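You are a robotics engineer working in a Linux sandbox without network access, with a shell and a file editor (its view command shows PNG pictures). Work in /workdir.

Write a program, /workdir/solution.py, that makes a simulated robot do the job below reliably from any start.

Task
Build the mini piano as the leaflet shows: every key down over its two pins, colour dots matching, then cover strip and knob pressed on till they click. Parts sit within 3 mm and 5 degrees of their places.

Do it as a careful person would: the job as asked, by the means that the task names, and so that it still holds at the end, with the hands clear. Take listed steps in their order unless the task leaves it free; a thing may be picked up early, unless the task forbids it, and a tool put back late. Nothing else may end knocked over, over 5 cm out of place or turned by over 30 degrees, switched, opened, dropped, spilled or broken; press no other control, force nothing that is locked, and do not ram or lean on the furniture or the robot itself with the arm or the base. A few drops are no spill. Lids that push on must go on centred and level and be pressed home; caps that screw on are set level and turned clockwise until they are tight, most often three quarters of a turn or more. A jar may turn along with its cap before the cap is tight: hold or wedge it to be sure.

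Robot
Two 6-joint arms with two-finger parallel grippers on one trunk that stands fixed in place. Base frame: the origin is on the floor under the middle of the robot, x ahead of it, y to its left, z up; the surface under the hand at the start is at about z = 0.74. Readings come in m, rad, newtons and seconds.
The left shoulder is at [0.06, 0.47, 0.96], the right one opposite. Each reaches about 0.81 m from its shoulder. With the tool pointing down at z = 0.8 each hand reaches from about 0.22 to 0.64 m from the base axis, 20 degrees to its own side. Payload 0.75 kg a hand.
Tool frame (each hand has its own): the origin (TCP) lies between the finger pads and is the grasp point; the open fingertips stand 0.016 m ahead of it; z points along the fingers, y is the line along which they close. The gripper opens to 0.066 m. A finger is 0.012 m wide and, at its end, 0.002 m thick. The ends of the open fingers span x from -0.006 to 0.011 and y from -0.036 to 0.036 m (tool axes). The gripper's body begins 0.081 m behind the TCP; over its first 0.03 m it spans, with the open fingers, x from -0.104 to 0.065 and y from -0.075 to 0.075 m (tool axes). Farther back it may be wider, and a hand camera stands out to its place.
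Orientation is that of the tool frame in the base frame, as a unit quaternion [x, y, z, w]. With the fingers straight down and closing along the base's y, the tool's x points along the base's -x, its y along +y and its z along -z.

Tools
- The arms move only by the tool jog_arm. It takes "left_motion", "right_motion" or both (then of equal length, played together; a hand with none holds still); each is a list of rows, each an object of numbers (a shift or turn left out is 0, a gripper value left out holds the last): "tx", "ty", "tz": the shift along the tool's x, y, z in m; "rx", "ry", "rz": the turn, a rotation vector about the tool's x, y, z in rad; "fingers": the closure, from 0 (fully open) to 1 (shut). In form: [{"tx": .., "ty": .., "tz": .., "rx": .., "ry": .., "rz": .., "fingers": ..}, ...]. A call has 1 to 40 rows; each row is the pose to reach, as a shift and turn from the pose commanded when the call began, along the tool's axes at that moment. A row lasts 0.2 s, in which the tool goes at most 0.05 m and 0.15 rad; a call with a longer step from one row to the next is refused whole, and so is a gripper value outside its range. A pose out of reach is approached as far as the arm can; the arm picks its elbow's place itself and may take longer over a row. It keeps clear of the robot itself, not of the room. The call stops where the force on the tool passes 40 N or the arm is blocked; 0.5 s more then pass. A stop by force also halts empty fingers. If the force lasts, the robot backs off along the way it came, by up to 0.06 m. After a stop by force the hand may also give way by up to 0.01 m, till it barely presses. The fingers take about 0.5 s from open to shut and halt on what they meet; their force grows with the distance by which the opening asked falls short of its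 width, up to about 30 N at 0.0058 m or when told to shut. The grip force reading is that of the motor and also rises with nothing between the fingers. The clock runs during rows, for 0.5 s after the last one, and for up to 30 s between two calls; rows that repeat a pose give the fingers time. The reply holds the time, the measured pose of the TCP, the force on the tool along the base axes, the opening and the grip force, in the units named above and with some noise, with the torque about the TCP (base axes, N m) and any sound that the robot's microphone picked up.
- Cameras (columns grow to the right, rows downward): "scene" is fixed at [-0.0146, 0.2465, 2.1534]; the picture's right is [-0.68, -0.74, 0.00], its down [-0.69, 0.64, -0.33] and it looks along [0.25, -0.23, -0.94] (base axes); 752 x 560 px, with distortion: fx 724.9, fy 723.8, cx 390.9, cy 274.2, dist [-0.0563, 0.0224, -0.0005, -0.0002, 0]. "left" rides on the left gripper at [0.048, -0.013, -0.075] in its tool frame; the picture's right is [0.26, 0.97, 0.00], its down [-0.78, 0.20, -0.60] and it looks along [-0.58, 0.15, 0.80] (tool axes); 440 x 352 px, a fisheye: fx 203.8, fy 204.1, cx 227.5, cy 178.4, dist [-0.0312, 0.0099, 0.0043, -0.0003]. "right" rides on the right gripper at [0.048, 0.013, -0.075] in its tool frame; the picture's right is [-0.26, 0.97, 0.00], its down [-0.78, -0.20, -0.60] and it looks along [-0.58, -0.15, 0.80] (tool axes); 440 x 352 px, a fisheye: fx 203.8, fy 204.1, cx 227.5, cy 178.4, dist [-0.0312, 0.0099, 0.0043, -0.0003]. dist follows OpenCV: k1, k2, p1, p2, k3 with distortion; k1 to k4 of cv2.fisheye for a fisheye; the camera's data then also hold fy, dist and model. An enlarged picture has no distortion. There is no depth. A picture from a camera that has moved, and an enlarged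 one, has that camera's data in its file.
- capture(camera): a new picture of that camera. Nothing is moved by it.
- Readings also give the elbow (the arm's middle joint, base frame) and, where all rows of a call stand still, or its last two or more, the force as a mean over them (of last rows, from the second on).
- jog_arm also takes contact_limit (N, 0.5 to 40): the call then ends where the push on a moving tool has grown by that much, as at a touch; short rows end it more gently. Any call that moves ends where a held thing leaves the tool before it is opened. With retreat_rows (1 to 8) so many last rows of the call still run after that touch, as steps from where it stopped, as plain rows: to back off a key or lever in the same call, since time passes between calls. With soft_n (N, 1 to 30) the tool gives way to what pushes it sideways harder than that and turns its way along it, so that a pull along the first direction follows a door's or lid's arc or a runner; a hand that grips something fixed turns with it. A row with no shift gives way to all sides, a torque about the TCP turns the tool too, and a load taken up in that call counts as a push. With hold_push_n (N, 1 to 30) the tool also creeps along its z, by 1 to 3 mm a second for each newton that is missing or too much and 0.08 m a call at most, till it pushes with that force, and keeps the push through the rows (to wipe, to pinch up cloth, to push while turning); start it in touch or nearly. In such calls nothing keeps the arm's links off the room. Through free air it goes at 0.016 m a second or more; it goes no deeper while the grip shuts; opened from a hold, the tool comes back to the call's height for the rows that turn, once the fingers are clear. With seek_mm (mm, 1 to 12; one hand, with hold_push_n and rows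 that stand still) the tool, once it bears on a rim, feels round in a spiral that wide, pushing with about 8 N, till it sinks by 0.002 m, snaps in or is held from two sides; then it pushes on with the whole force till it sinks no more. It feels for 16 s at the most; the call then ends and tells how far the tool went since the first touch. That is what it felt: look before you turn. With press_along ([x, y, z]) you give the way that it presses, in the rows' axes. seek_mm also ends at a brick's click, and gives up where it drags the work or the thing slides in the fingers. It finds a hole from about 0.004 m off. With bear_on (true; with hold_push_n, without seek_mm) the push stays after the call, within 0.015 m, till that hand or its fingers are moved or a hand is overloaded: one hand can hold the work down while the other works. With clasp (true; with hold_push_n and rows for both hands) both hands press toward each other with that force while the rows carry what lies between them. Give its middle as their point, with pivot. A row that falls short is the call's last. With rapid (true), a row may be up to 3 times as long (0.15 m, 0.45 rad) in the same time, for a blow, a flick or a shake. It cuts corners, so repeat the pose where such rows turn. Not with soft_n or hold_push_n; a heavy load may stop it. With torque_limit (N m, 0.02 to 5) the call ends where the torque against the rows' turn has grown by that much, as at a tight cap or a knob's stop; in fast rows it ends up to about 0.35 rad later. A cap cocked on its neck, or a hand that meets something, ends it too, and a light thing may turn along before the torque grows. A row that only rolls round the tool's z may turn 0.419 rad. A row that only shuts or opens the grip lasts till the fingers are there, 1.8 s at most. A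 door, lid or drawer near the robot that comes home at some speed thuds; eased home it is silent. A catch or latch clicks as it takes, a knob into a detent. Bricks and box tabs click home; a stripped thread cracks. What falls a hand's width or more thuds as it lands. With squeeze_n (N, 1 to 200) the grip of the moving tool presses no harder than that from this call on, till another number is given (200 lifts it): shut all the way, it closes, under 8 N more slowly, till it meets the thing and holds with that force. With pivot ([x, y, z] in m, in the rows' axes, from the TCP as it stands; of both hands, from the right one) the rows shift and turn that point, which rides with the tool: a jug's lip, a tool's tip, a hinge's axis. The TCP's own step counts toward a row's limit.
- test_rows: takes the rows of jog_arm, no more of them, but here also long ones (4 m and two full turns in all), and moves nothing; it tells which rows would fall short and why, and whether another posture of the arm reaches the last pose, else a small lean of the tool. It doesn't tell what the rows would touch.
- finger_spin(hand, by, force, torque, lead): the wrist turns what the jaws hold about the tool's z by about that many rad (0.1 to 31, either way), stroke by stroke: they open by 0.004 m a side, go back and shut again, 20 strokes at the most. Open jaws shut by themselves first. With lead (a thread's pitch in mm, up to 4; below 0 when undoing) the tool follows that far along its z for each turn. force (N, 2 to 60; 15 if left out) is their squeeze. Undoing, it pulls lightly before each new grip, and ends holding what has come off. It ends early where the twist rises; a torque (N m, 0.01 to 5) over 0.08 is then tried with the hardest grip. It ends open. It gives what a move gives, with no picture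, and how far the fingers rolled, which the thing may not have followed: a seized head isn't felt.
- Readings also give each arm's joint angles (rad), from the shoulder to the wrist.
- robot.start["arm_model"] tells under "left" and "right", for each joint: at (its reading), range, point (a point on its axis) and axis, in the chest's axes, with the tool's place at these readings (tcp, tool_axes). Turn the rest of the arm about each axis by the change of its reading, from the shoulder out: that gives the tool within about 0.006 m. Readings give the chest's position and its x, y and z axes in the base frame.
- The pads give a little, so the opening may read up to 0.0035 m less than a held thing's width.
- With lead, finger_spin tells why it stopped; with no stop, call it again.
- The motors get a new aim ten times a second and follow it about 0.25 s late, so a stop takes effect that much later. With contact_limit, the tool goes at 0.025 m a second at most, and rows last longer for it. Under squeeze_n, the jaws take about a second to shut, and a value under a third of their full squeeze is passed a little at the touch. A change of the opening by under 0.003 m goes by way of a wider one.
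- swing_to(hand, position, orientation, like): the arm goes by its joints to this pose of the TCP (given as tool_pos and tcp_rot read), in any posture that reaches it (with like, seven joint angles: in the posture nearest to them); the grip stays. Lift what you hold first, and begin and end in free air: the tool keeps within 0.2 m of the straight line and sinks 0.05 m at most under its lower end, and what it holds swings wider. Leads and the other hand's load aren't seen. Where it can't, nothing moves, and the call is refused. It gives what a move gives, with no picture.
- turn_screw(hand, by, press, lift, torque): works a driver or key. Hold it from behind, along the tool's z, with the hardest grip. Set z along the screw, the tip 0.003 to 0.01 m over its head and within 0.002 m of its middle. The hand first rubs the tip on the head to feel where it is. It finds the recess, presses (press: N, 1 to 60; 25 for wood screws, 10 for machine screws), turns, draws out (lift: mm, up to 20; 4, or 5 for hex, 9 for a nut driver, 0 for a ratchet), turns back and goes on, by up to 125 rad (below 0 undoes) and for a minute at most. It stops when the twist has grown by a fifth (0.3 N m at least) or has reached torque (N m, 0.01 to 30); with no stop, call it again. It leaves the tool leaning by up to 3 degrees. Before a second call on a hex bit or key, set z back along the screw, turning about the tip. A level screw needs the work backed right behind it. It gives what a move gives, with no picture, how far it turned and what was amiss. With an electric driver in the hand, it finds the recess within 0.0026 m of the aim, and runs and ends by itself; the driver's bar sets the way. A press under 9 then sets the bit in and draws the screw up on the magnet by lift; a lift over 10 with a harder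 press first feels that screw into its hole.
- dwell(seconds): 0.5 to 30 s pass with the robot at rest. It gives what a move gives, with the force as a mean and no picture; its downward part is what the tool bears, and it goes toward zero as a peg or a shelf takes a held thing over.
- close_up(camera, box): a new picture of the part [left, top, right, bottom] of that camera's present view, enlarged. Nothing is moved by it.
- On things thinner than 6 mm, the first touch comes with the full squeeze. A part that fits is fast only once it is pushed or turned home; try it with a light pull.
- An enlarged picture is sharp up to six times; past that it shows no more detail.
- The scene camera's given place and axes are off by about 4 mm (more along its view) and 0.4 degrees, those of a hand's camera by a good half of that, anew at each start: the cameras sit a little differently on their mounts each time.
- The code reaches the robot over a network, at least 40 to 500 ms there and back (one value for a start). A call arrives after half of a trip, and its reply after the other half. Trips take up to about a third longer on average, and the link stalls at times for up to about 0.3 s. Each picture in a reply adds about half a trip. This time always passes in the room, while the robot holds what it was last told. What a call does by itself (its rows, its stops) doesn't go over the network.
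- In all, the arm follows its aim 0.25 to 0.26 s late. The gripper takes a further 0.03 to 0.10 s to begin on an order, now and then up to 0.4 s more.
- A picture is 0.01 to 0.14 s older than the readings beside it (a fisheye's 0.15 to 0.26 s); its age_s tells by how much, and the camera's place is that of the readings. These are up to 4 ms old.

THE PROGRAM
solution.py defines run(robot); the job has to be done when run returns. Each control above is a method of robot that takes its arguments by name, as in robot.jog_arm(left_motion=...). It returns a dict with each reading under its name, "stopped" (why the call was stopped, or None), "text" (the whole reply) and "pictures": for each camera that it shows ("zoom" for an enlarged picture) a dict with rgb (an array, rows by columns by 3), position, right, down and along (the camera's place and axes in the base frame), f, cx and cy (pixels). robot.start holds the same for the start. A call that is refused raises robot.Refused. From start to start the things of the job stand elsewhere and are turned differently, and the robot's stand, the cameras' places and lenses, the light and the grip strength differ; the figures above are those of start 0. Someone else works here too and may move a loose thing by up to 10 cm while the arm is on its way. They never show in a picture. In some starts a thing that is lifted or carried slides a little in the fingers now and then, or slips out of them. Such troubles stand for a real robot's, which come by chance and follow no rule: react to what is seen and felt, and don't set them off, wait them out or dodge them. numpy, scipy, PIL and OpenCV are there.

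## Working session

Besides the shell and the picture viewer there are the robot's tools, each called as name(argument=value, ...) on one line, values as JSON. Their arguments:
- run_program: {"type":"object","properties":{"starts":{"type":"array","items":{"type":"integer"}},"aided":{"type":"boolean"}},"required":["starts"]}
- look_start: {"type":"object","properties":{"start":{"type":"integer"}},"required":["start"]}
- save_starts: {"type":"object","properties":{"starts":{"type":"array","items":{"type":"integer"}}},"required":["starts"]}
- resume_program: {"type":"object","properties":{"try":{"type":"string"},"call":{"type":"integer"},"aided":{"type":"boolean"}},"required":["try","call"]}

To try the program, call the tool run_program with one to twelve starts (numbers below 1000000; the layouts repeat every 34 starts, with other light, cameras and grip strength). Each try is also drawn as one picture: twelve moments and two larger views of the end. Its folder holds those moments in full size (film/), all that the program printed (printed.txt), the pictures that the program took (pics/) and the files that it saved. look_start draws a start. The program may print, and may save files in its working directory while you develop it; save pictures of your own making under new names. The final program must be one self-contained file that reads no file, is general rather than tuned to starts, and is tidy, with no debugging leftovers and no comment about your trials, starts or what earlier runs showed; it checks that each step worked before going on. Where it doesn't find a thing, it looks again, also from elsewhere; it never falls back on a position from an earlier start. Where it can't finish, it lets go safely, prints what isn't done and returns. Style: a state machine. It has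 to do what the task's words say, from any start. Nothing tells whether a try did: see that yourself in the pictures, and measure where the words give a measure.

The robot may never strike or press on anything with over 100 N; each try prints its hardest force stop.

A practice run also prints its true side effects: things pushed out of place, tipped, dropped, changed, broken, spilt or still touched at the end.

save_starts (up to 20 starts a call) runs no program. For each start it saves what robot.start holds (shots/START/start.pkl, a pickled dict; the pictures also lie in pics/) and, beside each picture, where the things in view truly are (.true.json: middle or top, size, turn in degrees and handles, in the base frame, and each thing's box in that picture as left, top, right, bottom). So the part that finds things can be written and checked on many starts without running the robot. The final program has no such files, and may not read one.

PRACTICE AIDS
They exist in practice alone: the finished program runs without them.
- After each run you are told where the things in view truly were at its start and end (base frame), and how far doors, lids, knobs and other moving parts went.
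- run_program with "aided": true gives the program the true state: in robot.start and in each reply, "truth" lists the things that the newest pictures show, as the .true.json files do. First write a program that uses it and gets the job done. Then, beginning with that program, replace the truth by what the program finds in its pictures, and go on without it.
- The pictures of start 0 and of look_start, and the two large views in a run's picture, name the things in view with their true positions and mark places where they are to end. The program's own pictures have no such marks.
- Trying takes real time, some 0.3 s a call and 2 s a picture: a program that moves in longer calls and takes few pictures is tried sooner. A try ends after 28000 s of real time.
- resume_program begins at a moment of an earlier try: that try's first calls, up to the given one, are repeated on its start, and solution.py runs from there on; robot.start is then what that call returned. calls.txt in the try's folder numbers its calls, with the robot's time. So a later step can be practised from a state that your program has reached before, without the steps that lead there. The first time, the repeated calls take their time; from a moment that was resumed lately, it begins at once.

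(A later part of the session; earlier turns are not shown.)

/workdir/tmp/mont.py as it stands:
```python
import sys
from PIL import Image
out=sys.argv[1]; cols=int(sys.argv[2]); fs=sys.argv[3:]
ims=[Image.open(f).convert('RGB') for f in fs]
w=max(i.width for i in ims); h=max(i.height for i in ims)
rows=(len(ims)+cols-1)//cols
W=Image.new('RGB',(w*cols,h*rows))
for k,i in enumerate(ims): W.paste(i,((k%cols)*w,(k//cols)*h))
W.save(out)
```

```bash
cd /workdir; cat > tmp/an1.py <<'E'
import pickle,numpy as np
from scipy.spatial.transform import Rotation as R
from scipy.optimize import least_squares
np.set_printoptions(precision=1,suppress=True,linewidth=200)
st,log=pickle.load(open('runs/004_start4/fric.pkl','rb'))
m=st['arm_model']['right']
I=[0,1,3,4,5,6]
def fk(q):
    Rm=np.eye(3);p=np.zeros(3)
    for k,i in enumerate(I):
        a=np.array(m['axis'][i]);a/=np.linalg.norm(a);c=np.array(m['point'][i])
        Ri=R.from_rotvec(a*(q[k]-m['at'][i])).as_matrix()
        p=p+Rm@(c-Ri@c);Rm=Rm@Ri
    return Rm@np.array(m['tcp'])+p+[0,0,.96],Rm@R.from_matrix(np.array(m['tool_axes']).T).as_matrix()
def ik(p,Rm,q0):
    def f(q):
        a,b=fk(q);return np.r_[a-p,.3*R.from_matrix(b@Rm.T).as_rotvec()]
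    return least_squares(f,q0).x
P=np.array([.42,-.15,.87]);Rc=R.from_quat([0,1,0,0]).as_matrix()
for n,k,r,t in log[1:]:
    if n=='capture':continue
    if n=='jog_arm':
        w=k['right_motion'][0]
        P=P+Rc@np.array([w.get(a,0) for a in('tx','ty','tz')]);Rc=Rc@R.from_rotvec([w.get(a,0) for a in('rx','ry','rz')]).as_matrix()
    else: w={}
    q=np.array(r['right_joint angles'])[I]
    qc=ik(P,Rc,q)
    print(''.join(f'{a}{"+" if b>0 else "-"}' for a,b in w.items()),(np.array(r['right_tool_pos'])-P)*1e3,(q-qc)*1e3,(q*1e3).astype(int),r['right_wrist_force'],r['right_moment'],(fk(q)[0]-r['right_tool_pos'])*1e3)
print(log[1][2]['text']); print(log[5][2]['text'])
print(np.mean([t for n,k,r,t in log if n=='capture']),np.mean([t for n,k,r,t in log if n=='jog_arm']))
E
python3 tmp/an1.py > tmp/o.txt; head -98 tmp/o.txt | awk 'NR<=33 || NR%2==0' | cut -c1-170; tail -3 tmp/o.txt
```

```text
 [-1.9  0.4 -0.7] [3.6 0.6 0.4 1.4 4.8 2.5] [ 730  541 1431    2 1176  728] [0.3, 0.6, 3.7] [-0.13, 0.15, -0.01] [-0.3  0.3  0.3]
tx+ [-0.7 -0.2 -3. ] [-0.5  9.2 -5.8  1.4  6.5  0.4] [ 728  546 1431    2 1175  728] [2.7, 2.7, 4.1] [-0.16, 0.19, 0.0] [0.5 0.  0.2]
tx+ [ 0.5 -0.7 -4. ] [-2.6 12.7 -8.   1.4  7.1 -1.7] [ 728  546 1435    2 1173  728] [5.0, 3.2, 4.0] [-0.19, 0.24, 0.06] [ 0.1 -0.1  0.1]
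tx+ [ 0.1 -1.1 -6.1] [-1.7 16.2 -7.1  1.4  7.7 -1.8] [ 731  546 1442    2 1171  730] [5.6, 3.8, 3.1] [-0.22, 0.13, 0.03] [-0.3  0.2  0.3]
tx+ [ 0.6 -1.3 -7. ] [ -3.8  19.7 -10.2   1.4   8.3  -3.9] [ 731  546 1445    2 1169  730] [6.5, 4.5, 3.3] [-0.18, 0.2, 0.04] [ 0.3 -0.   0.4]
tx+ [-0.1 -1.3 -9. ] [-1.9 23.2 -9.3  1.4  7.9 -1. ] [ 735  546 1452    2 1166  735] [6.3, 6.0, 2.5] [-0.19, 0.21, 0.03] [-0.   0.3  0.5]
tx+ [  0.3  -1.8 -10.8] [-4.  26.7 -8.3  1.4  5.4 -3.1] [ 735  546 1459    2 1161  735] [7.3, 6.1, 0.8] [-0.18, 0.17, 0.02] [ 0.1 -0.1  0.4]
tx+ [  0.2  -2.5 -12.3] [-4.2 30.2 -7.3  1.4  6.  -5.2] [ 737  546 1466    2 1159  735] [8.6, 7.6, 0.9] [-0.16, 0.21, 0.03] [-0.3  0.1  0. ]
tx+ [ -0.3  -2.5 -13.6] [-3.3 33.6 -8.3  1.4  6.5 -4.4] [ 740  546 1471    2 1157  738] [10.4, 8.0, 1.2] [-0.21, 0.2, 0.01] [-0.2  0.3 -0. ]
tx- [ -2.   -2.5 -13.7] [-1.2 30.2 -2.3  1.4  4.  -2.2] [ 740  546 1471    2 1157  738] [3.7, 3.8, 0.0] [-0.14, 0.12, 0.03] [0.  0.3 0.1]
tx- [ -3.5  -2.5 -13.7] [ 1.  26.7  3.7  1.4  1.4 -0.1] [ 740  546 1471    2 1157  738] [-3.4, -1.3, -2.0] [0.12, -0.21, 0.01] [0.  0.3 0.1]
tx- [ -4.6  -2.6 -13.4] [ 3.1 23.2  9.7  1.4 -1.1  2. ] [ 740  546 1471    2 1157  738] [-6.9, -5.8, -3.1] [0.15, -0.17, -0.02] [-0.4  0.4 -0.2]
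tx- [ -4.8  -2.3 -12.2] [ 2.2 19.7 10.8  1.4  0.3  4.1] [ 737  546 1466    2 1161  738] [-10.4, -7.9, -2.8] [0.16, -0.22, -0.05] [-0.1 -0.4 -0.1]
tx- [ -4.6  -2.2 -10.2] [ 2.3 16.2  9.9  1.4  0.7  5.2] [ 735  546 1459    2 1164  737] [-10.2, -9.0, -2.1] [0.19, -0.18, -0.06] [ 0.1 -0.1 -0.2]
tx- [-4.  -2.6 -9.3] [ 0.4 12.7 11.   1.4  0.1  3.3] [ 731  546 1454    2 1166  733] [-10.7, -9.2, -0.6] [0.2, -0.2, -0.02] [ 0.2 -0.2  0.3]
tx- [-3.7 -1.7 -6.8] [2.5 9.2 8.2 1.4 2.5 3.4] [ 731  546 1445    2 1171  731] [-11.8, -9.9, -1.4] [0.17, -0.19, -0.05] [-0.2  0.1  0.2]
tx- [-3.9 -1.7 -5.9] [3.6 7.6 9.4 1.4 1.8 4.5] [ 730  548 1440    2 1173  730] [-12.5, -10.3, -0.9] [0.17, -0.2, -0.05] [-0.4  0.5 -0.3]
tx- [-4.  -1.8 -5.9] [ 1.6  6.  10.6  1.4  1.2  2.5] [ 726  550 1435    2 1175  726] [-11.8, -10.3, -0.6] [0.19, -0.23, 0.0] [ 0.2 -0.2  0.1]
tx- [-4.2 -1.5 -6. ] [ 1.7  5.4 10.9  1.4 -0.5  2.6] [ 724  553 1429    2 1176  724] [-12.7, -10.5, 0.6] [0.2, -0.19, -0.04] [ 0.6 -0.3  0.4]
tx- [-4.3 -1.4 -6.2] [3.7 7.8 9.3 1.4 0.8 3.6] [ 724  559 1421    2 1180  723] [-12.3, -10.2, -1.3] [0.19, -0.21, 0.0] [ 0.1  0.4 -0.1]
tx- [-5.4 -1.4 -6.2] [ 4.7  4.1 13.6  1.4 -2.   5.7] [ 723  559 1419    2 1180  723] [-12.8, -10.7, 0.6] [0.23, -0.21, -0.04] [0.5 0.5 0.4]
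tx- [-4.6 -1.  -6.2] [ 4.8  6.5 11.1  1.4 -1.7  3.7] [ 721  565 1410    2 1183  719] [-13.0, -10.9, -0.6] [0.16, -0.2, -0.05] [0.1 0.5 0. ]
tx- [-4.3 -1.9 -6.5] [ 2.8  4.8 14.5  1.4 -2.5  2.7] [ 717  567 1407    2 1185  716] [-12.9, -10.2, -0.2] [0.21, -0.23, -0.02] [-0.2  0.2  0.2]
tx- [-4.3 -2.  -5.8] [ 1.8  5.1 12.   1.4 -0.3  2.7] [ 714  571 1398    2 1190  714] [-13.2, -10.2, -0.7] [0.18, -0.21, -0.04] [0.4 0.1 0. ]
tx- [-3.9 -1.9 -6.3] [ 1.8  6.4 11.6  1.4  0.9  2.7] [ 712  576 1391    2 1194  712] [-12.9, -11.7, 0.3] [0.13, -0.19, -0.06] [-0.2 -0.1 -0. ]
tx+ [-2.1 -1.8 -6.2] [-0.2 10.1  3.   1.4  3.7  0.7] [ 712  576 1389    2 1194  712] [-5.2, -3.9, 0.7] [0.08, -0.13, 0.0] [0.  0.2 0.4]
tx+ [-0.5 -1.8 -6.4] [-2.2 13.8 -1.5  1.4  4.5 -1.3] [ 712  576 1391    2 1192  712] [5.9, 4.4, 3.1] [-0.18, 0.21, -0.04] [-0.3  0.1  0.1]
tx+ [ 0.2 -1.8 -7.2] [-4.2 17.5 -3.9  1.4  5.3 -3.3] [ 712  576 1395    2 1190  712] [5.6, 5.0, 2.8] [-0.2, 0.2, 0.03] [-0.1 -0.5 -0.2]
tx+ [-0.2 -2.4 -9.2] [-4.3 21.1 -4.4  1.4  5.  -5.3] [ 714  576 1401    2 1187  712] [7.8, 5.8, 3.2] [-0.2, 0.19, 0.01] [ 0.2 -0.   0.1]
tx+ [ -0.2  -3.2 -11.1] [-4.3 24.8 -3.7  1.4  3.8 -5.4] [ 716  576 1408    2 1183  714] [7.8, 5.4, 1.4] [-0.19, 0.18, 0.03] [-0.1  0.6  0.1]
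tx+ [ -0.9  -2.5 -12.2] [-3.3 28.4 -6.1  1.4  6.5 -4.4] [ 719  576 1412    2 1183  717] [8.7, 6.6, 1.7] [-0.17, 0.2, 0.02] [0.2 0.1 0.2]
tx+ [ -0.5  -2.5 -13. ] [-3.4 32.  -7.4  1.4  8.2 -4.5] [ 721  576 1417    2 1182  719] [9.4, 8.2, 0.5] [-0.21, 0.2, 0.05] [-0.4 -0.1 -0.4]
tx+ [ -0.3  -2.4 -13.9] [-3.4 35.6 -9.6  1.4  8.8 -4.5] [ 723  576 1421    2 1180  721] [9.6, 7.6, 1.1] [-0.21, 0.24, 0.05] [-0.4 -0.1 -0.6]
ty+ [ -0.9  -3.5 -14.3] [-4.8 30.4 -4.1  1.4  6.5 -4.9] [ 724  574 1421    2 1180  723] [2.7, 1.4, -0.7] [-0.04, 0.05, 0.06] [0.1 0.  0.8]
ty+ [ -2.6  -4.6 -13.8] [-3.4 24.   7.2  1.4  1.7 -4.5] [ 730  574 1421    2 1180  728] [-5.9, -5.0, -2.6] [0.16, -0.21, 0.01] [-0.2  0.3  0.3]
ty+ [ -3.3  -5.  -12.6] [-3.  17.5 12.5  1.4 -1.2 -4.1] [ 735  574 1415    2 1182  733] [-9.2, -8.1, -2.3] [0.18, -0.19, 0.02] [0.1 0.5 0.7]
ty+ [-2.4 -3.3 -8.8] [-2.5 12.9 10.1  1.4 -1.2 -3.6] [ 740  576 1401    2 1187  738] [-11.9, -10.1, -0.9] [0.19, -0.22, 0.04] [-0.  -0.2 -0.3]
ty- [-1.6 -1.7 -6.9] [-0.5 12.9  2.1  1.4  1.8 -1.6] [ 742  576 1393    2 1190  740] [-1.7, -1.7, 1.2] [-0.02, 0.04, 0.04] [-0.   0.2  0. ]
ty- [-1.5  0.9 -7.6] [ 2.  19.5 -7.5  1.4  3.8  2.9] [ 740  576 1395    2 1187  740] [4.6, 5.8, 3.3] [-0.13, 0.2, -0.02] [ 0.5 -0.1  0.2]
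ty- [ -1.9   0.  -10.9] [ 3.6 26.  -6.8  1.4  4.7  4.5] [ 737  576 1407    2 1183  737] [7.3, 8.1, 1.3] [-0.16, 0.21, -0.02] [-0.4  0.7  0.2]
ty- [ -3.   -0.6 -14. ] [ 2.2 32.4 -6.1  1.4  6.5  3.1] [ 731  576 1419    2 1180  731] [8.4, 9.7, 0.7] [-0.21, 0.23, -0.05] [ 0.2 -0.1  0.1]
ty- [ -2.9  -0.8 -16.2] [ 1.9 38.8 -8.1  1.4  7.2  2.8] [ 726  576 1428    2 1176  726] [10.7, 10.2, -1.1] [-0.2, 0.2, -0.04] [ 0.2 -0.1 -0.2]
ty- [ -3.4  -1.7 -19.2] [ 1.6 43.  -5.1  1.4  6.8  2.5] [ 721  574 1442    2 1171  721] [11.8, 11.7, -1.9] [-0.2, 0.23, -0.05] [-0.3 -0.2  0.1]
ty- [ -3.5  -1.9 -20.8] [ 1.3 47.3 -7.9  1.4  8.4  2.2] [ 716  572 1450    2 1168  716] [13.2, 10.9, -2.2] [-0.16, 0.2, -0.04] [0.  0.  0.5]
ty- [ -3.1  -2.  -20.4] [ 0.1 48.4 -7.5  1.4  6.9  1. ] [ 710  567 1461    2 1162  710] [12.4, 12.4, -3.0] [-0.21, 0.24, -0.06] [ 0.  -0.2 -0.5]
ty+ [ -3.9  -4.  -19.8] [-0.9 41.4  1.5  1.4  3.9  0. ] [ 709  560 1470    2 1159  709] [6.5, 5.8, -3.4] [-0.11, 0.11, 0.03] [-0.1  0.3 -0.1]
ty+ [ -4.1  -6.1 -19. ] [-4.7 34.3 10.1  1.4  1.4 -4.8] [ 710  559 1468    2 1161  709] [-4.3, -5.0, -5.4] [0.18, -0.22, 0.0] [0.1 0.  0.1]
ty+ [ -3.3  -5.9 -15.7] [-5.4 28.   9.9  1.4  1.8 -6.5] [ 714  559 1457    2 1166  712] [-5.1, -5.5, -3.7] [0.17, -0.19, 0.01] [ 0.1 -0.  -0.3]
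ty+ [ -3.4  -6.  -13.6] [-5.1 21.8 12.9  1.4  0.2 -6.2] [ 719  559 1449    2 1169  717] [-6.8, -6.4, -2.4] [0.14, -0.18, 0.03] [ 0.1  0.2 -0.3]
tz+ [ -3.4  -5.  -10.2] [-3.4 16.6 10.5  1.4  3.8 -4.5] [ 723  559 1443    2 1171  721] [-5.3, -6.2, -1.0] [-0.03, 0.04, 0.01] [ 0.   0.2 -0.6]
tz+ [-2.7 -4.2 -7. ] [-3.4 12.4  5.8  1.4  8.6 -4.5] [ 723  559 1442    2 1168  721] [-2.1, -4.0, 1.5] [-0.2, 0.23, 0.02] [ 0.  -0.  -0.5]
tz+ [-1.4 -2.6 -4.3] [-2.4  8.3  2.2  1.4  5.3 -4.5] [ 724  559 1442    2 1157  721] [-3.0, -2.3, 2.9] [-0.21, 0.24, 0.01] [ 0.1  0.2 -0.3]
tz+ [-0.8 -1.8 -2.6] [-2.4  5.  -1.2  1.4  8.1 -2.5] [ 724  560 1442    2 1152  723] [-1.0, -2.5, 3.3] [-0.17, 0.24, 0.05] [ 0.1 -0.   0.5]
tz- [-0.7 -1.4 -3.2] [-2.4  7.  -0.2  1.4  4.1 -2.5] [ 724  562 1443    2 1148  723] [-1.3, -1.1, 3.6] [-0.1, 0.06, 0.05] [ 0.2 -0.3 -0.1]
tz- [-1.  -1.5 -6.6] [-0.4 11.3  3.2  1.4 -3.7 -2.5] [ 726  562 1443    2 1148  723] [0.3, 0.8, 1.3] [0.2, -0.2, 0.0] [-0.1  0.6  0.3]
tz- [-2.4 -2.6 -9.6] [-0.4 15.4  6.8  1.4 -0.4 -1.5] [ 726  562 1443    2 1159  724] [-6.0, -5.3, -0.9] [0.19, -0.2, 0.01] [-0.4  0.2  0.3]
tz- [ -3.2  -3.1 -12.5] [-0.4 21.6  9.5  1.4 -3.2 -1.5] [ 726  564 1442    2 1164  724] [-2.2, -2.7, -1.6] [0.18, -0.21, 0.0] [-0.2  0.1 -0.4]
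tz- [ -3.9  -3.5 -14.7] [-0.4 23.6 11.3  1.4 -4.1 -1.5] [ 726  562 1440    2 1171  724] [-3.0, -3.3, -3.0] [0.15, -0.22, 0.04] [0.1 0.2 0.3]
tz- [ -4.7  -4.  -16.7] [-0.4 27.6 11.2  1.4 -1.  -1.5] [ 726  562 1436    2 1182  724] [-7.5, -6.0, -3.3] [0.16, -0.21, 0.03] [0.2 0.1 0.4]
tz- [ -4.7  -4.4 -18.7] [-0.4 31.5 12.2  1.4 -1.9 -1.5] [ 726  562 1433    2 1189  724] [-1.8, -1.6, -4.1] [0.18, -0.21, -0.02] [-0.1  0.2  0.3]
tz- [ -5.   -4.5 -20.2] [-0.4 35.3 12.4  1.4 -1.9 -1.5] [ 726  562 1429    2 1197  724] [-4.5, -5.2, -5.9] [0.16, -0.18, -0.01] [-0.   0.1 -0.1]
tz+ [ -4.8  -4.3 -18.7] [-0.4 33.3 11.4  1.4  2.1 -1.5] [ 726  560 1428    2 1201  724] [-1.1, -0.8, -3.1] [-0.02, 0.01, 0.01] [-0.4 -0.3 -0.3]
tz+ [ -4.4  -3.8 -15.6] [-0.4 29.5  5.2  1.4  8.1 -1.5] [ 726  560 1426    2 1199  724] [-0.5, -0.4, -2.0] [-0.18, 0.2, 0.0] [-0.1 -0.1  0.1]
tz+ [ -2.9  -2.4 -12.4] [-0.4 24.6  1.2  1.4  6.  -1.5] [ 726  559 1426    2 1189  724] [3.4, 1.6, 0.3] [-0.17, 0.18, 0.05] [ 0.  -0.1  0.3]
tz+ [-2.1 -1.3 -9.5] [-0.4 20.6 -2.7  1.4  6.9 -1.5] [ 726  559 1426    2 1182  724] [5.4, 4.0, 1.2] [-0.2, 0.18, 0.03] [ 0.2 -0.3  0.4]
rx+ [-1.  -1.8 -8.1] [-0.9 15.2  3.3  0.8 -1.  -2.5] [ 728  559 1428   -5 1178  728] [-1.4, -2.3, 0.1] [0.25, -0.14, -0.02] [-0.5  0.1 -0.1]
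chest position: [0.0001, 0.0, 0.96]
chest axes: [[1.0, 0.0, 0.0], [0.0, 1.0, 0.0], [0.0, 0.0, 1.0]]
1.434430015330412 0.9574156689147154
```

```bash
cd /workdir
mkdir -p dev; cat > dev/kin.py <<'E'
import numpy as np, time, pickle
from scipy.spatial.transform import Rotation as Rot
JOINTS=[0,1,3,4,5,6]
def rotm(v):
    v=np.asarray(v,float); a=np.linalg.norm(v)
    K=np.array([[0,-v[2],v[1]],[v[2],0,-v[0]],[-v[1],v[0],0]])
    if a<1e-9: return np.eye(3)+K
    return np.eye(3)+np.sin(a)/a*K+(1-np.cos(a))/a**2*K@K
def rotv(M): return Rot.from_matrix(M).as_rotvec()
def pose(R,p):
    T=np.eye(4);T[:3,:3]=R;T[:3,3]=p;return T
def inv(T): return pose(T[:3,:3].T,-T[:3,:3].T@T[:3,3])
def ori(yaw,tilt):
    h=np.array([np.cos(yaw),np.sin(yaw),0]);u=np.array([0,0,1.])
    x=np.cos(tilt)*h+np.sin(tilt)*u; z=np.sin(tilt)*h-np.cos(tilt)*u
    return np.c_[x,np.cross(z,x),z]
class Chain:
    def __init__(s,start,side):
        m=start['arm_model'][side]; c=np.array(start['chest position'])
        s.at=np.array(m['at'])[JOINTS]; a=np.array(m['axis'])[JOINTS]
        s.axis=a/np.linalg.norm(a,axis=1)[:,None]; s.point=np.array(m['point'])[JOINTS]+c
        s.range=np.array(m['range'])[JOINTS]
        s.home=pose(Rot.from_matrix(np.array(m['tool_axes']).T).as_matrix(),np.array(m['tcp'])+c)
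    def fk(s,q,jac=False):
        R=np.eye(3);p=np.zeros(3);A=[];C=[]
        for a,c,d in zip(s.axis,s.point,q-s.at):
            A.append(R@a);C.append(R@c+p)
            Ri=rotm(a*d);p=p+R@(c-Ri@c);R=R@Ri
        T=pose(R,p)@s.home
        if not jac: return T
        A=np.array(A);C=np.array(C)
        return T,np.r_[np.cross(A,T[:3,3]-C).T,A.T]
    def ik(s,T,q):
        q=np.array(q,float)
        for i in range(60):
            F,J=s.fk(q,True)
            e=np.r_[T[:3,3]-F[:3,3],rotv(T[:3,:3]@F[:3,:3].T)]
            if np.abs(e).max()<1e-6: break
            d=np.linalg.solve(J.T@J+1e-5*np.eye(6),J.T@e)
            q+=d*min(1,.4/np.abs(d).max()); q[2]=max(q[2],.03)
        else: return None
        q[5]=(q[5]+np.pi)%(2*np.pi)-np.pi
        return q
class Rec:
    def __init__(s,robot): s.robot=robot;s.log=[];s.start=robot.start
    def __getattr__(s,n):
        def f(**k):
            t=time.time(); r=getattr(s.robot,n)(**k); s.log.append((n,k,r,time.time()-t)); return r
        return f
    def save(s,name='log.pkl'): pickle.dump((s.start,s.log),open(name,'wb'))
class Arm:
    def __init__(s,robot,side):
        s.robot=robot;s.side=side;s.ch=Chain(robot.start,side);s.read(robot.start);s.cmd=s.ch.fk(s.q);s.qc=s.q.copy()
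    def read(s,r):
        s.r=r; s.q=np.array(r[s.side+'_joint angles'])[JOINTS]; return r
    def swing(s,T):
        s.qc=s.ch.ik(T,s.q);s.cmd=T
        like=list(np.insert(s.qc,2,0))
        return s.read(s.robot.swing_to(hand=s.side,position=list(T[:3,3]),orientation=list(Rot.from_matrix(T[:3,:3]).as_quat()),like=like))
    def rows(s,Ts,fingers=None,**k):
        I=inv(s.cmd);rows=[]
        for T in Ts:
            D=I@T; w=dict(zip(('tx','ty','tz','rx','ry','rz'),map(float,np.r_[D[:3,3],rotv(D[:3,:3])])))
            if fingers is not None: w['fingers']=fingers
            rows.append(w)
        r=s.robot.jog_arm(**{s.side+'_motion':rows},**k); s.cmd=Ts[-1]; s.qc=s.ch.ik(s.cmd,s.qc)
        if r['stopped']: print('STOP',r['stopped'])
        return s.read(r)
    def go(s,T,step=.04,**k):
        q=s.ch.ik(T,s.qc); q0=s.qc; p0=s.cmd[:3,3].copy()
        n=int(max(np.linalg.norm(T[:3,3]-p0)/step,np.linalg.norm(q-q0)/.13))+1
        Ts=[pose(s.ch.fk(q0+(q-q0)*i/n)[:3,:3],p0+(T[:3,3]-p0)*i/n) for i in range(1,n+1)]
        for i in range(0,n,14): r=s.rows(Ts[i:i+14],**k)
        return r
E
cat > solution.py <<'E'
import sys; sys.path.insert(0,'/workdir/dev')
from kin import *
def run(robot):
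    t0=time.time()
    fr=[t for t in robot.start['truth'] if t['name']=='piano frame'][0]['centre']
    robot=Rec(robot)
    L=Arm(robot,'left');Rr=Arm(robot,'right')
    pi=np.pi
    L.swing(pose(ori(pi,0),[.30,.45,1.05])); Rr.swing(pose(ori(pi,0),[.25,-.62,1.05]))
    p=robot.capture(camera='scene')['pictures']['scene']
    def box(c,h):
        d=np.array(c)-p['position'];u=p['cx']+p['f']*(d@p['right'])/(d@p['along']);v=p['cy']+p['f']*(d@p['down'])/(d@p['along'])
        return [u-h,v-h*.75,u+h,v+h*.75]
    robot.close_up(camera='scene',box=box(fr,110))
    for dx,dy,z,yaw,tilt in [(0,0,.92,pi,0),(-.04,.05,.84,pi,0),(-.04,-.07,.84,pi,0),(.03,0,.84,pi,0),(-.10,0,.83,pi,-.45),(0,.0,.87,-pi/2,0),(0,-.1,.85,-pi/2,-.3),
        (-.04,0,.84,0,.45),(-.01,-.07,.86,0,.45),(-.01,.07,.90,0,.45),(-.04,.03,.84,0,0),(0,.0,.87,pi/2,0),(0,0,.92,pi,0)]:
        T=pose(ori(yaw,tilt),[fr[0]+dx,fr[1]+dy,z])
        q=Rr.ch.ik(T,Rr.qc)
        print(q)
        if q is None or abs(q[5])>3.03: continue
        Rr.go(T)
        robot.capture(camera='right')
        robot.close_up(camera='right',box=[100,20,340,260])
    robot.save()
    print('real',t0,time.time())
E
```

```text
(no output)
```

run_program(starts=[4,2,6], aided=true)

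```text
start 4: the program crashed; ended at 36 s after 28 calls; force stops 0; side effects: none; picture: runs/005_start4/film.png
truly, at the start (base frame, m): red-dot piano key middle [0.378, 0.11, 0.748], turned -91.0 degrees; orange-dot piano key middle [0.525, -0.488, 0.748], turned -89.0 degrees; yellow-dot piano key middle [0.601, 0.184, 0.748], turned 97.0 degrees; green-dot piano key middle [0.367, 0.181, 0.748], turned -75.0 degrees; teal-dot piano key middle [0.559, -0.331, 0.748], turned -99.0 degrees; blue-dot piano key middle [0.43, 0.041, 0.748], turned -100.0 degrees; purple-dot piano key middle [0.604, 0.115, 0.748], turned -109.0 degrees; pink-dot piano key middle [0.31, -0.352, 0.748], turned 170.0 degrees; black piano key middle [0.386, 0.265, 0.753], turned -87.0 degrees; black piano key middle [0.622, -0.103, 0.753], turned -172.0 degrees; black piano key middle [0.6, 0.289, 0.753], turned -81.0 degrees; black piano key middle [0.378, -0.544, 0.753], turned -104.0 degrees; black piano key middle [0.42, -0.336, 0.753], turned -8.0 degrees; cover strip middle [0.318, -0.122, 0.749], turned -95.0 degrees; volume knob middle [0.663, -0.242, 0.749], turned -80.0 degrees; piano frame middle [0.463, -0.132, 0.768], turned -90.0 degrees
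truly, at the end (base frame, m): red-dot piano key middle [0.378, 0.11, 0.748], turned -91.0 degrees; orange-dot piano key middle [0.525, -0.488, 0.748], turned -89.0 degrees; yellow-dot piano key middle [0.601, 0.184, 0.748], turned 97.0 degrees; green-dot piano key middle [0.367, 0.181, 0.748], turned -75.0 degrees; teal-dot piano key middle [0.559, -0.331, 0.748], turned -99.0 degrees; blue-dot piano key middle [0.43, 0.041, 0.748], turned -100.0 degrees; purple-dot piano key middle [0.604, 0.115, 0.748], turned -109.0 degrees; pink-dot piano key middle [0.31, -0.352, 0.748], turned 170.0 degrees; black piano key middle [0.386, 0.265, 0.753], turned -87.0 degrees; black piano key middle [0.622, -0.103, 0.753], turned -172.0 degrees; black piano key middle [0.6, 0.289, 0.753], turned -81.0 degrees; black piano key middle [0.378, -0.544, 0.753], turned -104.0 degrees; black piano key middle [0.42, -0.336, 0.753], turned -8.0 degrees; cover strip middle [0.318, -0.122, 0.749], turned -95.0 degrees; volume knob middle [0.663, -0.242, 0.749], turned -80.0 degrees; piano frame middle [0.463, -0.132, 0.768], turned -90.0 degrees
truly, parts that move: brown mailer right front ear turns from 90 (shut) to 0 (open) degrees: -0 at the start, -0 to -0 on the way, -0 at the end
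[6.97840618e-01 6.50315803e-01 1.06433327e+00 5.40721258e-04
 1.42754206e+00 6.97071263e-01]
[8.18624033e-01 7.50354166e-01 1.15716051e+00 6.46694749e-04
 1.23461621e+00 8.17727957e-01]
[6.35902021e-01 4.95025805e-01 1.62249729e+00 5.91618928e-04
 1.02469559e+00 6.34923224e-01]
[6.62732809e-01 8.22309771e-01 1.02126124e+00 5.37060086e-04
 1.29863602e+00 6.61902465e-01]
[ 1.00185835  0.42157255  1.87657397 -0.61548629  0.68621966  1.45339637]
[ 6.98062652e-01  6.93958007e-01  1.15653276e+00 -5.54058413e-04
  1.29155477e+00 -8.73266321e-01]
[ 0.41817422  0.46451984  1.67158306  0.34800394  0.91092975 -1.35495647]
[ 0.88616203  0.49095044  1.70952896 -0.53811318  0.7185713  -1.88583639]
Traceback (most recent call last):
  File "solution.py", line 21, in run
    Rr.go(T)
    ~~~~~^^^
  File "/workdir/dev/kin.py", line 73, in go
    for i in range(0,n,14): r=s.rows(Ts[i:i+14],**k)
                              ~~~~~~^^^^^^^^^^^^^^^^
  File "/workdir/dev/kin.py", line 66, in rows
    r=s.robot.jog_arm(**{s.side+'_motion':rows},**k); s.cmd=Ts[-1]; s.qc=s.ch.ik(s.cmd,s.qc)
  File "/workdir/dev/kin.py", line 48, in f
    t=time.time(); r=getattr(s.robot,n)(**k); s.log.append((n,k,r,time.time()-t)); return r
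                     ~~~~~~~~~~~~~~~~~~^^^^^
Refused: row 1 steps farther than a row can; nothing moved

start 2: the program crashed; ended at 32 s after 28 calls; force stops 0; side effects: none; picture: runs/005_start2/film.png
truly, at the start (base frame, m): red-dot piano key middle [0.317, 0.001, 0.748], turned -94.0 degrees; orange-dot piano key middle [0.245, -0.57, 0.748], turned 179.0 degrees; yellow-dot piano key middle [0.44, 0.172, 0.748], turned 1.0 degrees; green-dot piano key middle [0.31, 0.123, 0.748], turned -117.0 degrees; teal-dot piano key middle [0.584, -0.481, 0.748], turned 74.0 degrees; blue-dot piano key middle [0.322, -0.048, 0.748], turned -89.0 degrees; purple-dot piano key middle [0.586, -0.055, 0.748], turned -156.0 degrees; pink-dot piano key middle [0.418, -0.431, 0.748], turned -97.0 degrees; black piano key middle [0.432, 0.056, 0.753], turned -94.0 degrees; black piano key middle [0.449, 0.007, 0.753], turned -103.0 degrees; black piano key middle [0.541, 0.097, 0.753], turned -13.0 degrees; black piano key middle [0.282, -0.434, 0.753], turned 51.0 degrees; black piano key middle [0.554, -0.38, 0.753], turned -123.0 degrees; cover strip middle [0.273, -0.194, 0.749], turned -100.0 degrees; volume knob middle [0.616, -0.209, 0.749], turned 144.0 degrees; piano frame middle [0.413, -0.232, 0.768], turned -90.0 degrees
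truly, at the end (base frame, m): red-dot piano key middle [0.317, 0.001, 0.748], turned -94.0 degrees; orange-dot piano key middle [0.245, -0.57, 0.748], turned 179.0 degrees; yellow-dot piano key middle [0.44, 0.172, 0.748], turned 1.0 degrees; green-dot piano key middle [0.31, 0.123, 0.748], turned -117.0 degrees; teal-dot piano key middle [0.584, -0.481, 0.748], turned 74.0 degrees; blue-dot piano key middle [0.322, -0.048, 0.748], turned -89.0 degrees; purple-dot piano key middle [0.586, -0.055, 0.748], turned -156.0 degrees; pink-dot piano key middle [0.418, -0.431, 0.748], turned -97.0 degrees; black piano key middle [0.432, 0.056, 0.753], turned -94.0 degrees; black piano key middle [0.449, 0.007, 0.753], turned -103.0 degrees; black piano key middle [0.541, 0.097, 0.753], turned -13.0 degrees; black piano key middle [0.282, -0.434, 0.753], turned 51.0 degrees; black piano key middle [0.554, -0.38, 0.753], turned -123.0 degrees; cover strip middle [0.273, -0.194, 0.749], turned -100.0 degrees; volume knob middle [0.616, -0.209, 0.749], turned 144.0 degrees; piano frame middle [0.413, -0.232, 0.768], turned -90.0 degrees
truly, parts that move: brown mailer right front ear turns from 90 (shut) to 0 (open) degrees: -0 at the start, -0 to -0 on the way, -0 at the end
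[5.92802306e-01 3.02935209e-01 1.63900978e+00 4.52387343e-04
 1.20025053e+00 5.91949663e-01]
[7.43363332e-01 4.24066958e-01 1.74579553e+00 6.13748958e-04
 9.72257272e-01 7.42337114e-01]
[4.92168589e-01 2.41131977e-01 2.04753319e+00 4.49886659e-04
 8.53572779e-01 4.91196020e-01]
[5.55634874e-01 4.94705154e-01 1.62293558e+00 4.56739016e-04
 1.02457125e+00 5.54715450e-01]
[ 0.9606314   0.15881686  2.32217387 -0.78495637  0.52763682  1.62216774]
[ 5.93269235e-01  3.73515045e-01  1.71251415e+00 -8.04421154e-04
  1.05596073e+00 -9.77814092e-01]
[ 0.22038144  0.25537477  2.02007679  0.39679966  0.83910475 -1.61414331]
[ 0.81113637  0.22185316  2.17088312 -0.67714011  0.5284493  -1.77689615]
Traceback (most recent call last):
  File "solution.py", line 21, in run
    Rr.go(T)
    ~~~~~^^^
  File "/workdir/dev/kin.py", line 73, in go
    for i in range(0,n,14): r=s.rows(Ts[i:i+14],**k)
                              ~~~~~~^^^^^^^^^^^^^^^^
  File "/workdir/dev/kin.py", line 66, in rows
    r=s.robot.jog_arm(**{s.side+'_motion':rows},**k); s.cmd=Ts[-1]; s.qc=s.ch.ik(s.cmd,s.qc)
  File "/workdir/dev/kin.py", line 48, in f
    t=time.time(); r=getattr(s.robot,n)(**k); s.log.append((n,k,r,time.time()-t)); return r
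                     ~~~~~~~~~~~~~~~~~~^^^^^
Refused: row 1 steps farther than a row can; nothing moved

start 6: the program crashed; ended at 30 s after 28 calls; force stops 0; side effects: none; picture: runs/005_start6/film.png
truly, at the start (base frame, m): red-dot piano key middle [0.368, 0.049, 0.748], turned -97.0 degrees; orange-dot piano key middle [0.465, -0.529, 0.748], turned 179.0 degrees; yellow-dot piano key middle [0.641, 0.116, 0.748], turned -19.0 degrees; green-dot piano key middle [0.339, 0.165, 0.748], turned -106.0 degrees; teal-dot piano key middle [0.34, -0.444, 0.748], turned -93.0 degrees; blue-dot piano key middle [0.361, -0.018, 0.748], turned -85.0 degrees; purple-dot piano key middle [0.552, 0.008, 0.748], turned -94.0 degrees; pink-dot piano key middle [0.475, -0.369, 0.748], turned -65.0 degrees; black piano key middle [0.519, 0.136, 0.753], turned -117.0 degrees; black piano key middle [0.595, -0.132, 0.753], turned 24.0 degrees; black piano key middle [0.492, 0.232, 0.753], turned 26.0 degrees; black piano key middle [0.342, -0.546, 0.753], turned -143.0 degrees; black piano key middle [0.571, -0.355, 0.753], turned 180.0 degrees; cover strip middle [0.33, -0.248, 0.749], turned -94.0 degrees; volume knob middle [0.52, -0.446, 0.749], turned 28.0 degrees; piano frame middle [0.463, -0.182, 0.768], turned -90.0 degrees
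truly, at the end (base frame, m): red-dot piano key middle [0.368, 0.049, 0.748], turned -97.0 degrees; orange-dot piano key middle [0.465, -0.529, 0.748], turned 179.0 degrees; yellow-dot piano key middle [0.641, 0.116, 0.748], turned -19.0 degrees; green-dot piano key middle [0.339, 0.165, 0.748], turned -106.0 degrees; teal-dot piano key middle [0.34, -0.444, 0.748], turned -93.0 degrees; blue-dot piano key middle [0.361, -0.018, 0.748], turned -85.0 degrees; purple-dot piano key middle [0.552, 0.008, 0.748], turned -94.0 degrees; pink-dot piano key middle [0.475, -0.369, 0.748], turned -65.0 degrees; black piano key middle [0.519, 0.136, 0.753], turned -117.0 degrees; black piano key middle [0.595, -0.132, 0.753], turned 24.0 degrees; black piano key middle [0.492, 0.232, 0.753], turned 26.0 degrees; black piano key middle [0.342, -0.546, 0.753], turned -143.0 degrees; black piano key middle [0.571, -0.355, 0.753], turned 180.0 degrees; cover strip middle [0.33, -0.248, 0.749], turned -94.0 degrees; piano frame middle [0.463, -0.182, 0.768], turned -90.0 degrees; brown mailer right front ear middle [0.322, 0.46, 0.741], turned to -0.0 degrees (shut 90.0, open 0.0)
truly, parts that move: brown mailer right front ear turns from 90 (shut) to 0 (open) degrees: -0 at the start, -0 to -0 on the way, -0 at the end
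[6.20449698e-01 5.31190108e-01 1.27051959e+00 4.52816220e-04
 1.34068311e+00 6.19696415e-01]
[7.49719105e-01 6.28708544e-01 1.38204068e+00 5.94062983e-04
 1.13157627e+00 7.48816593e-01]
[5.40802394e-01 4.18536570e-01 1.75492243e+00 5.05710444e-04
 9.68969973e-01 5.39868691e-01]
[5.86896346e-01 7.09234437e-01 1.23352165e+00 4.61389909e-04
 1.19965248e+00 5.86078704e-01]
[ 0.92726051  0.32252849  2.05047445 -0.66942942  0.59417012  1.45620166]
[ 6.20717552e-01  5.84754875e-01  1.35231046e+00 -7.28827873e-04
  1.20515492e+00 -9.50468181e-01]
[ 0.30989356  0.41557529  1.75546832  0.36351779  0.90989312 -1.47751241]
[ 0.80697344  0.39433852  1.88044833 -0.5697814   0.62285184 -1.90805196]
Traceback (most recent call last):
  File "solution.py", line 21, in run
    Rr.go(T)
    ~~~~~^^^
  File "/workdir/dev/kin.py", line 73, in go
    for i in range(0,n,14): r=s.rows(Ts[i:i+14],**k)
                              ~~~~~~^^^^^^^^^^^^^^^^
  File "/workdir/dev/kin.py", line 66, in rows
    r=s.robot.jog_arm(**{s.side+'_motion':rows},**k); s.cmd=Ts[-1]; s.qc=s.ch.ik(s.cmd,s.qc)
  File "/workdir/dev/kin.py", line 48, in f
    t=time.time(); r=getattr(s.robot,n)(**k); s.log.append((n,k,r,time.time()-t)); return r
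                     ~~~~~~~~~~~~~~~~~~^^^^^
Refused: row 1 steps farther than a row can; nothing moved
```

```bash
cd /workdir; for d in runs/005_*; do stat -c '%y %n' $d/solution.py $d/printed.txt $d/film.png; done; ls runs/005_start4/pics | tr '\n' ' '; P=runs/005_start4/pics; python3 tmp/mont.py tmp/a.png 4 $P/*_right.png; cat $P/006_right.json
```

```text
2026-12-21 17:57:53.966551832 +0000 runs/005_start2/solution.py
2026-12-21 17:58:41.200339806 +0000 runs/005_start2/printed.txt
1970-01-01 00:00:00.000000000 +0000 runs/005_start2/film.png
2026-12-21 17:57:53.969414814 +0000 runs/005_start4/solution.py
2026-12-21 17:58:44.800339771 +0000 runs/005_start4/printed.txt
1970-01-01 00:00:00.000000000 +0000 runs/005_start4/film.png
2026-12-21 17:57:53.552123667 +0000 runs/005_start6/solution.py
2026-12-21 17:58:40.732339810 +0000 runs/005_start6/printed.txt
1970-01-01 00:00:00.000000000 +0000 runs/005_start6/film.png
000_left.json 000_left.png 000_right.json 000_right.png 000_scene.json 000_scene.png 003_scene.json 003_scene.png 004_zoom.json 004_zoom.png 008_right.json 008_right.png 009_zoom.json 009_zoom.png 011_right.json 011_right.png 012_zoom.json 012_zoom.png 015_right.json 015_right.png 016_zoom.json 016_zoom.png 018_right.json 018_right.png 019_zoom.json 019_zoom.png 022_right.json 022_right.png 023_zoom.json 023_zoom.png 027_right.json 027_right.png 028_zoom.json 028_zoom.png 030_right.json 030_right.png 031_zoom.json 031_zoom.png cat: runs/005_start4/pics/006_right.json: No such file or directory
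```

View /workdir/tmp/a.png

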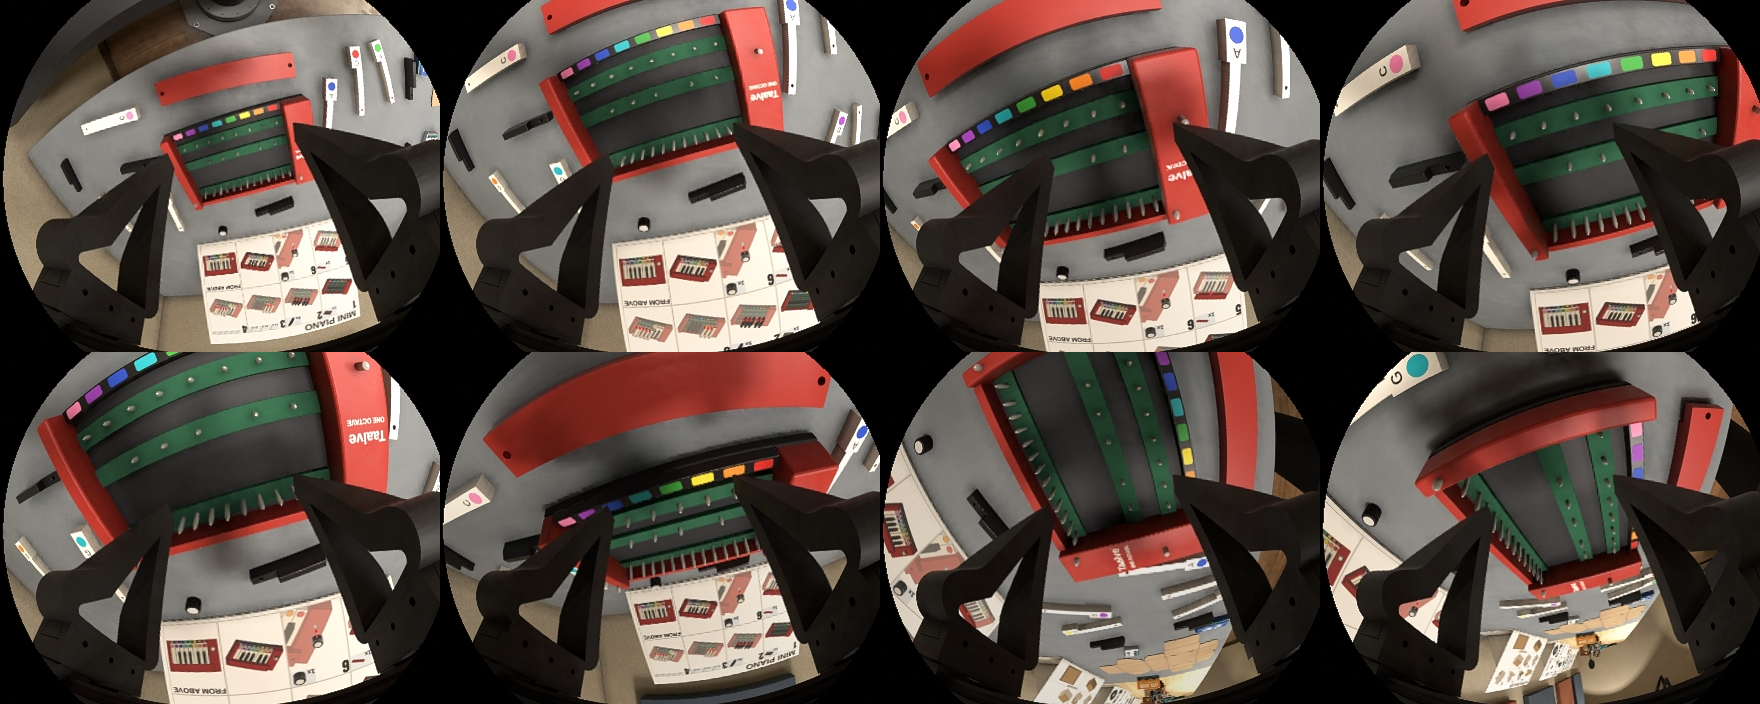

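```bash
cd /workdir; P=runs/005_start4/pics; python3 - <<'E'
from PIL import Image
P='runs/005_start4/pics/'
W=Image.new('RGB',(1600,1600))
for k,n in enumerate(['012','023','028','031']):
    W.paste(Image.open(P+n+'_zoom.png').resize((800,800),Image.LANCZOS),((k%2)*800,(k//2)*800))
W.save('tmp/a.png')
E
cat $P/023_zoom.json
```

```text
{"position": [0.2851, -0.1226, 0.8612], "right": [0.2316, 0.97, 0.0738], "down": [0.4606, -0.1761, 0.8699], "along": [0.8568, -0.1676, -0.4877], "f": 237.4, "cx": 239.4, "cy": 308.6, "age_s": 0.243}
```

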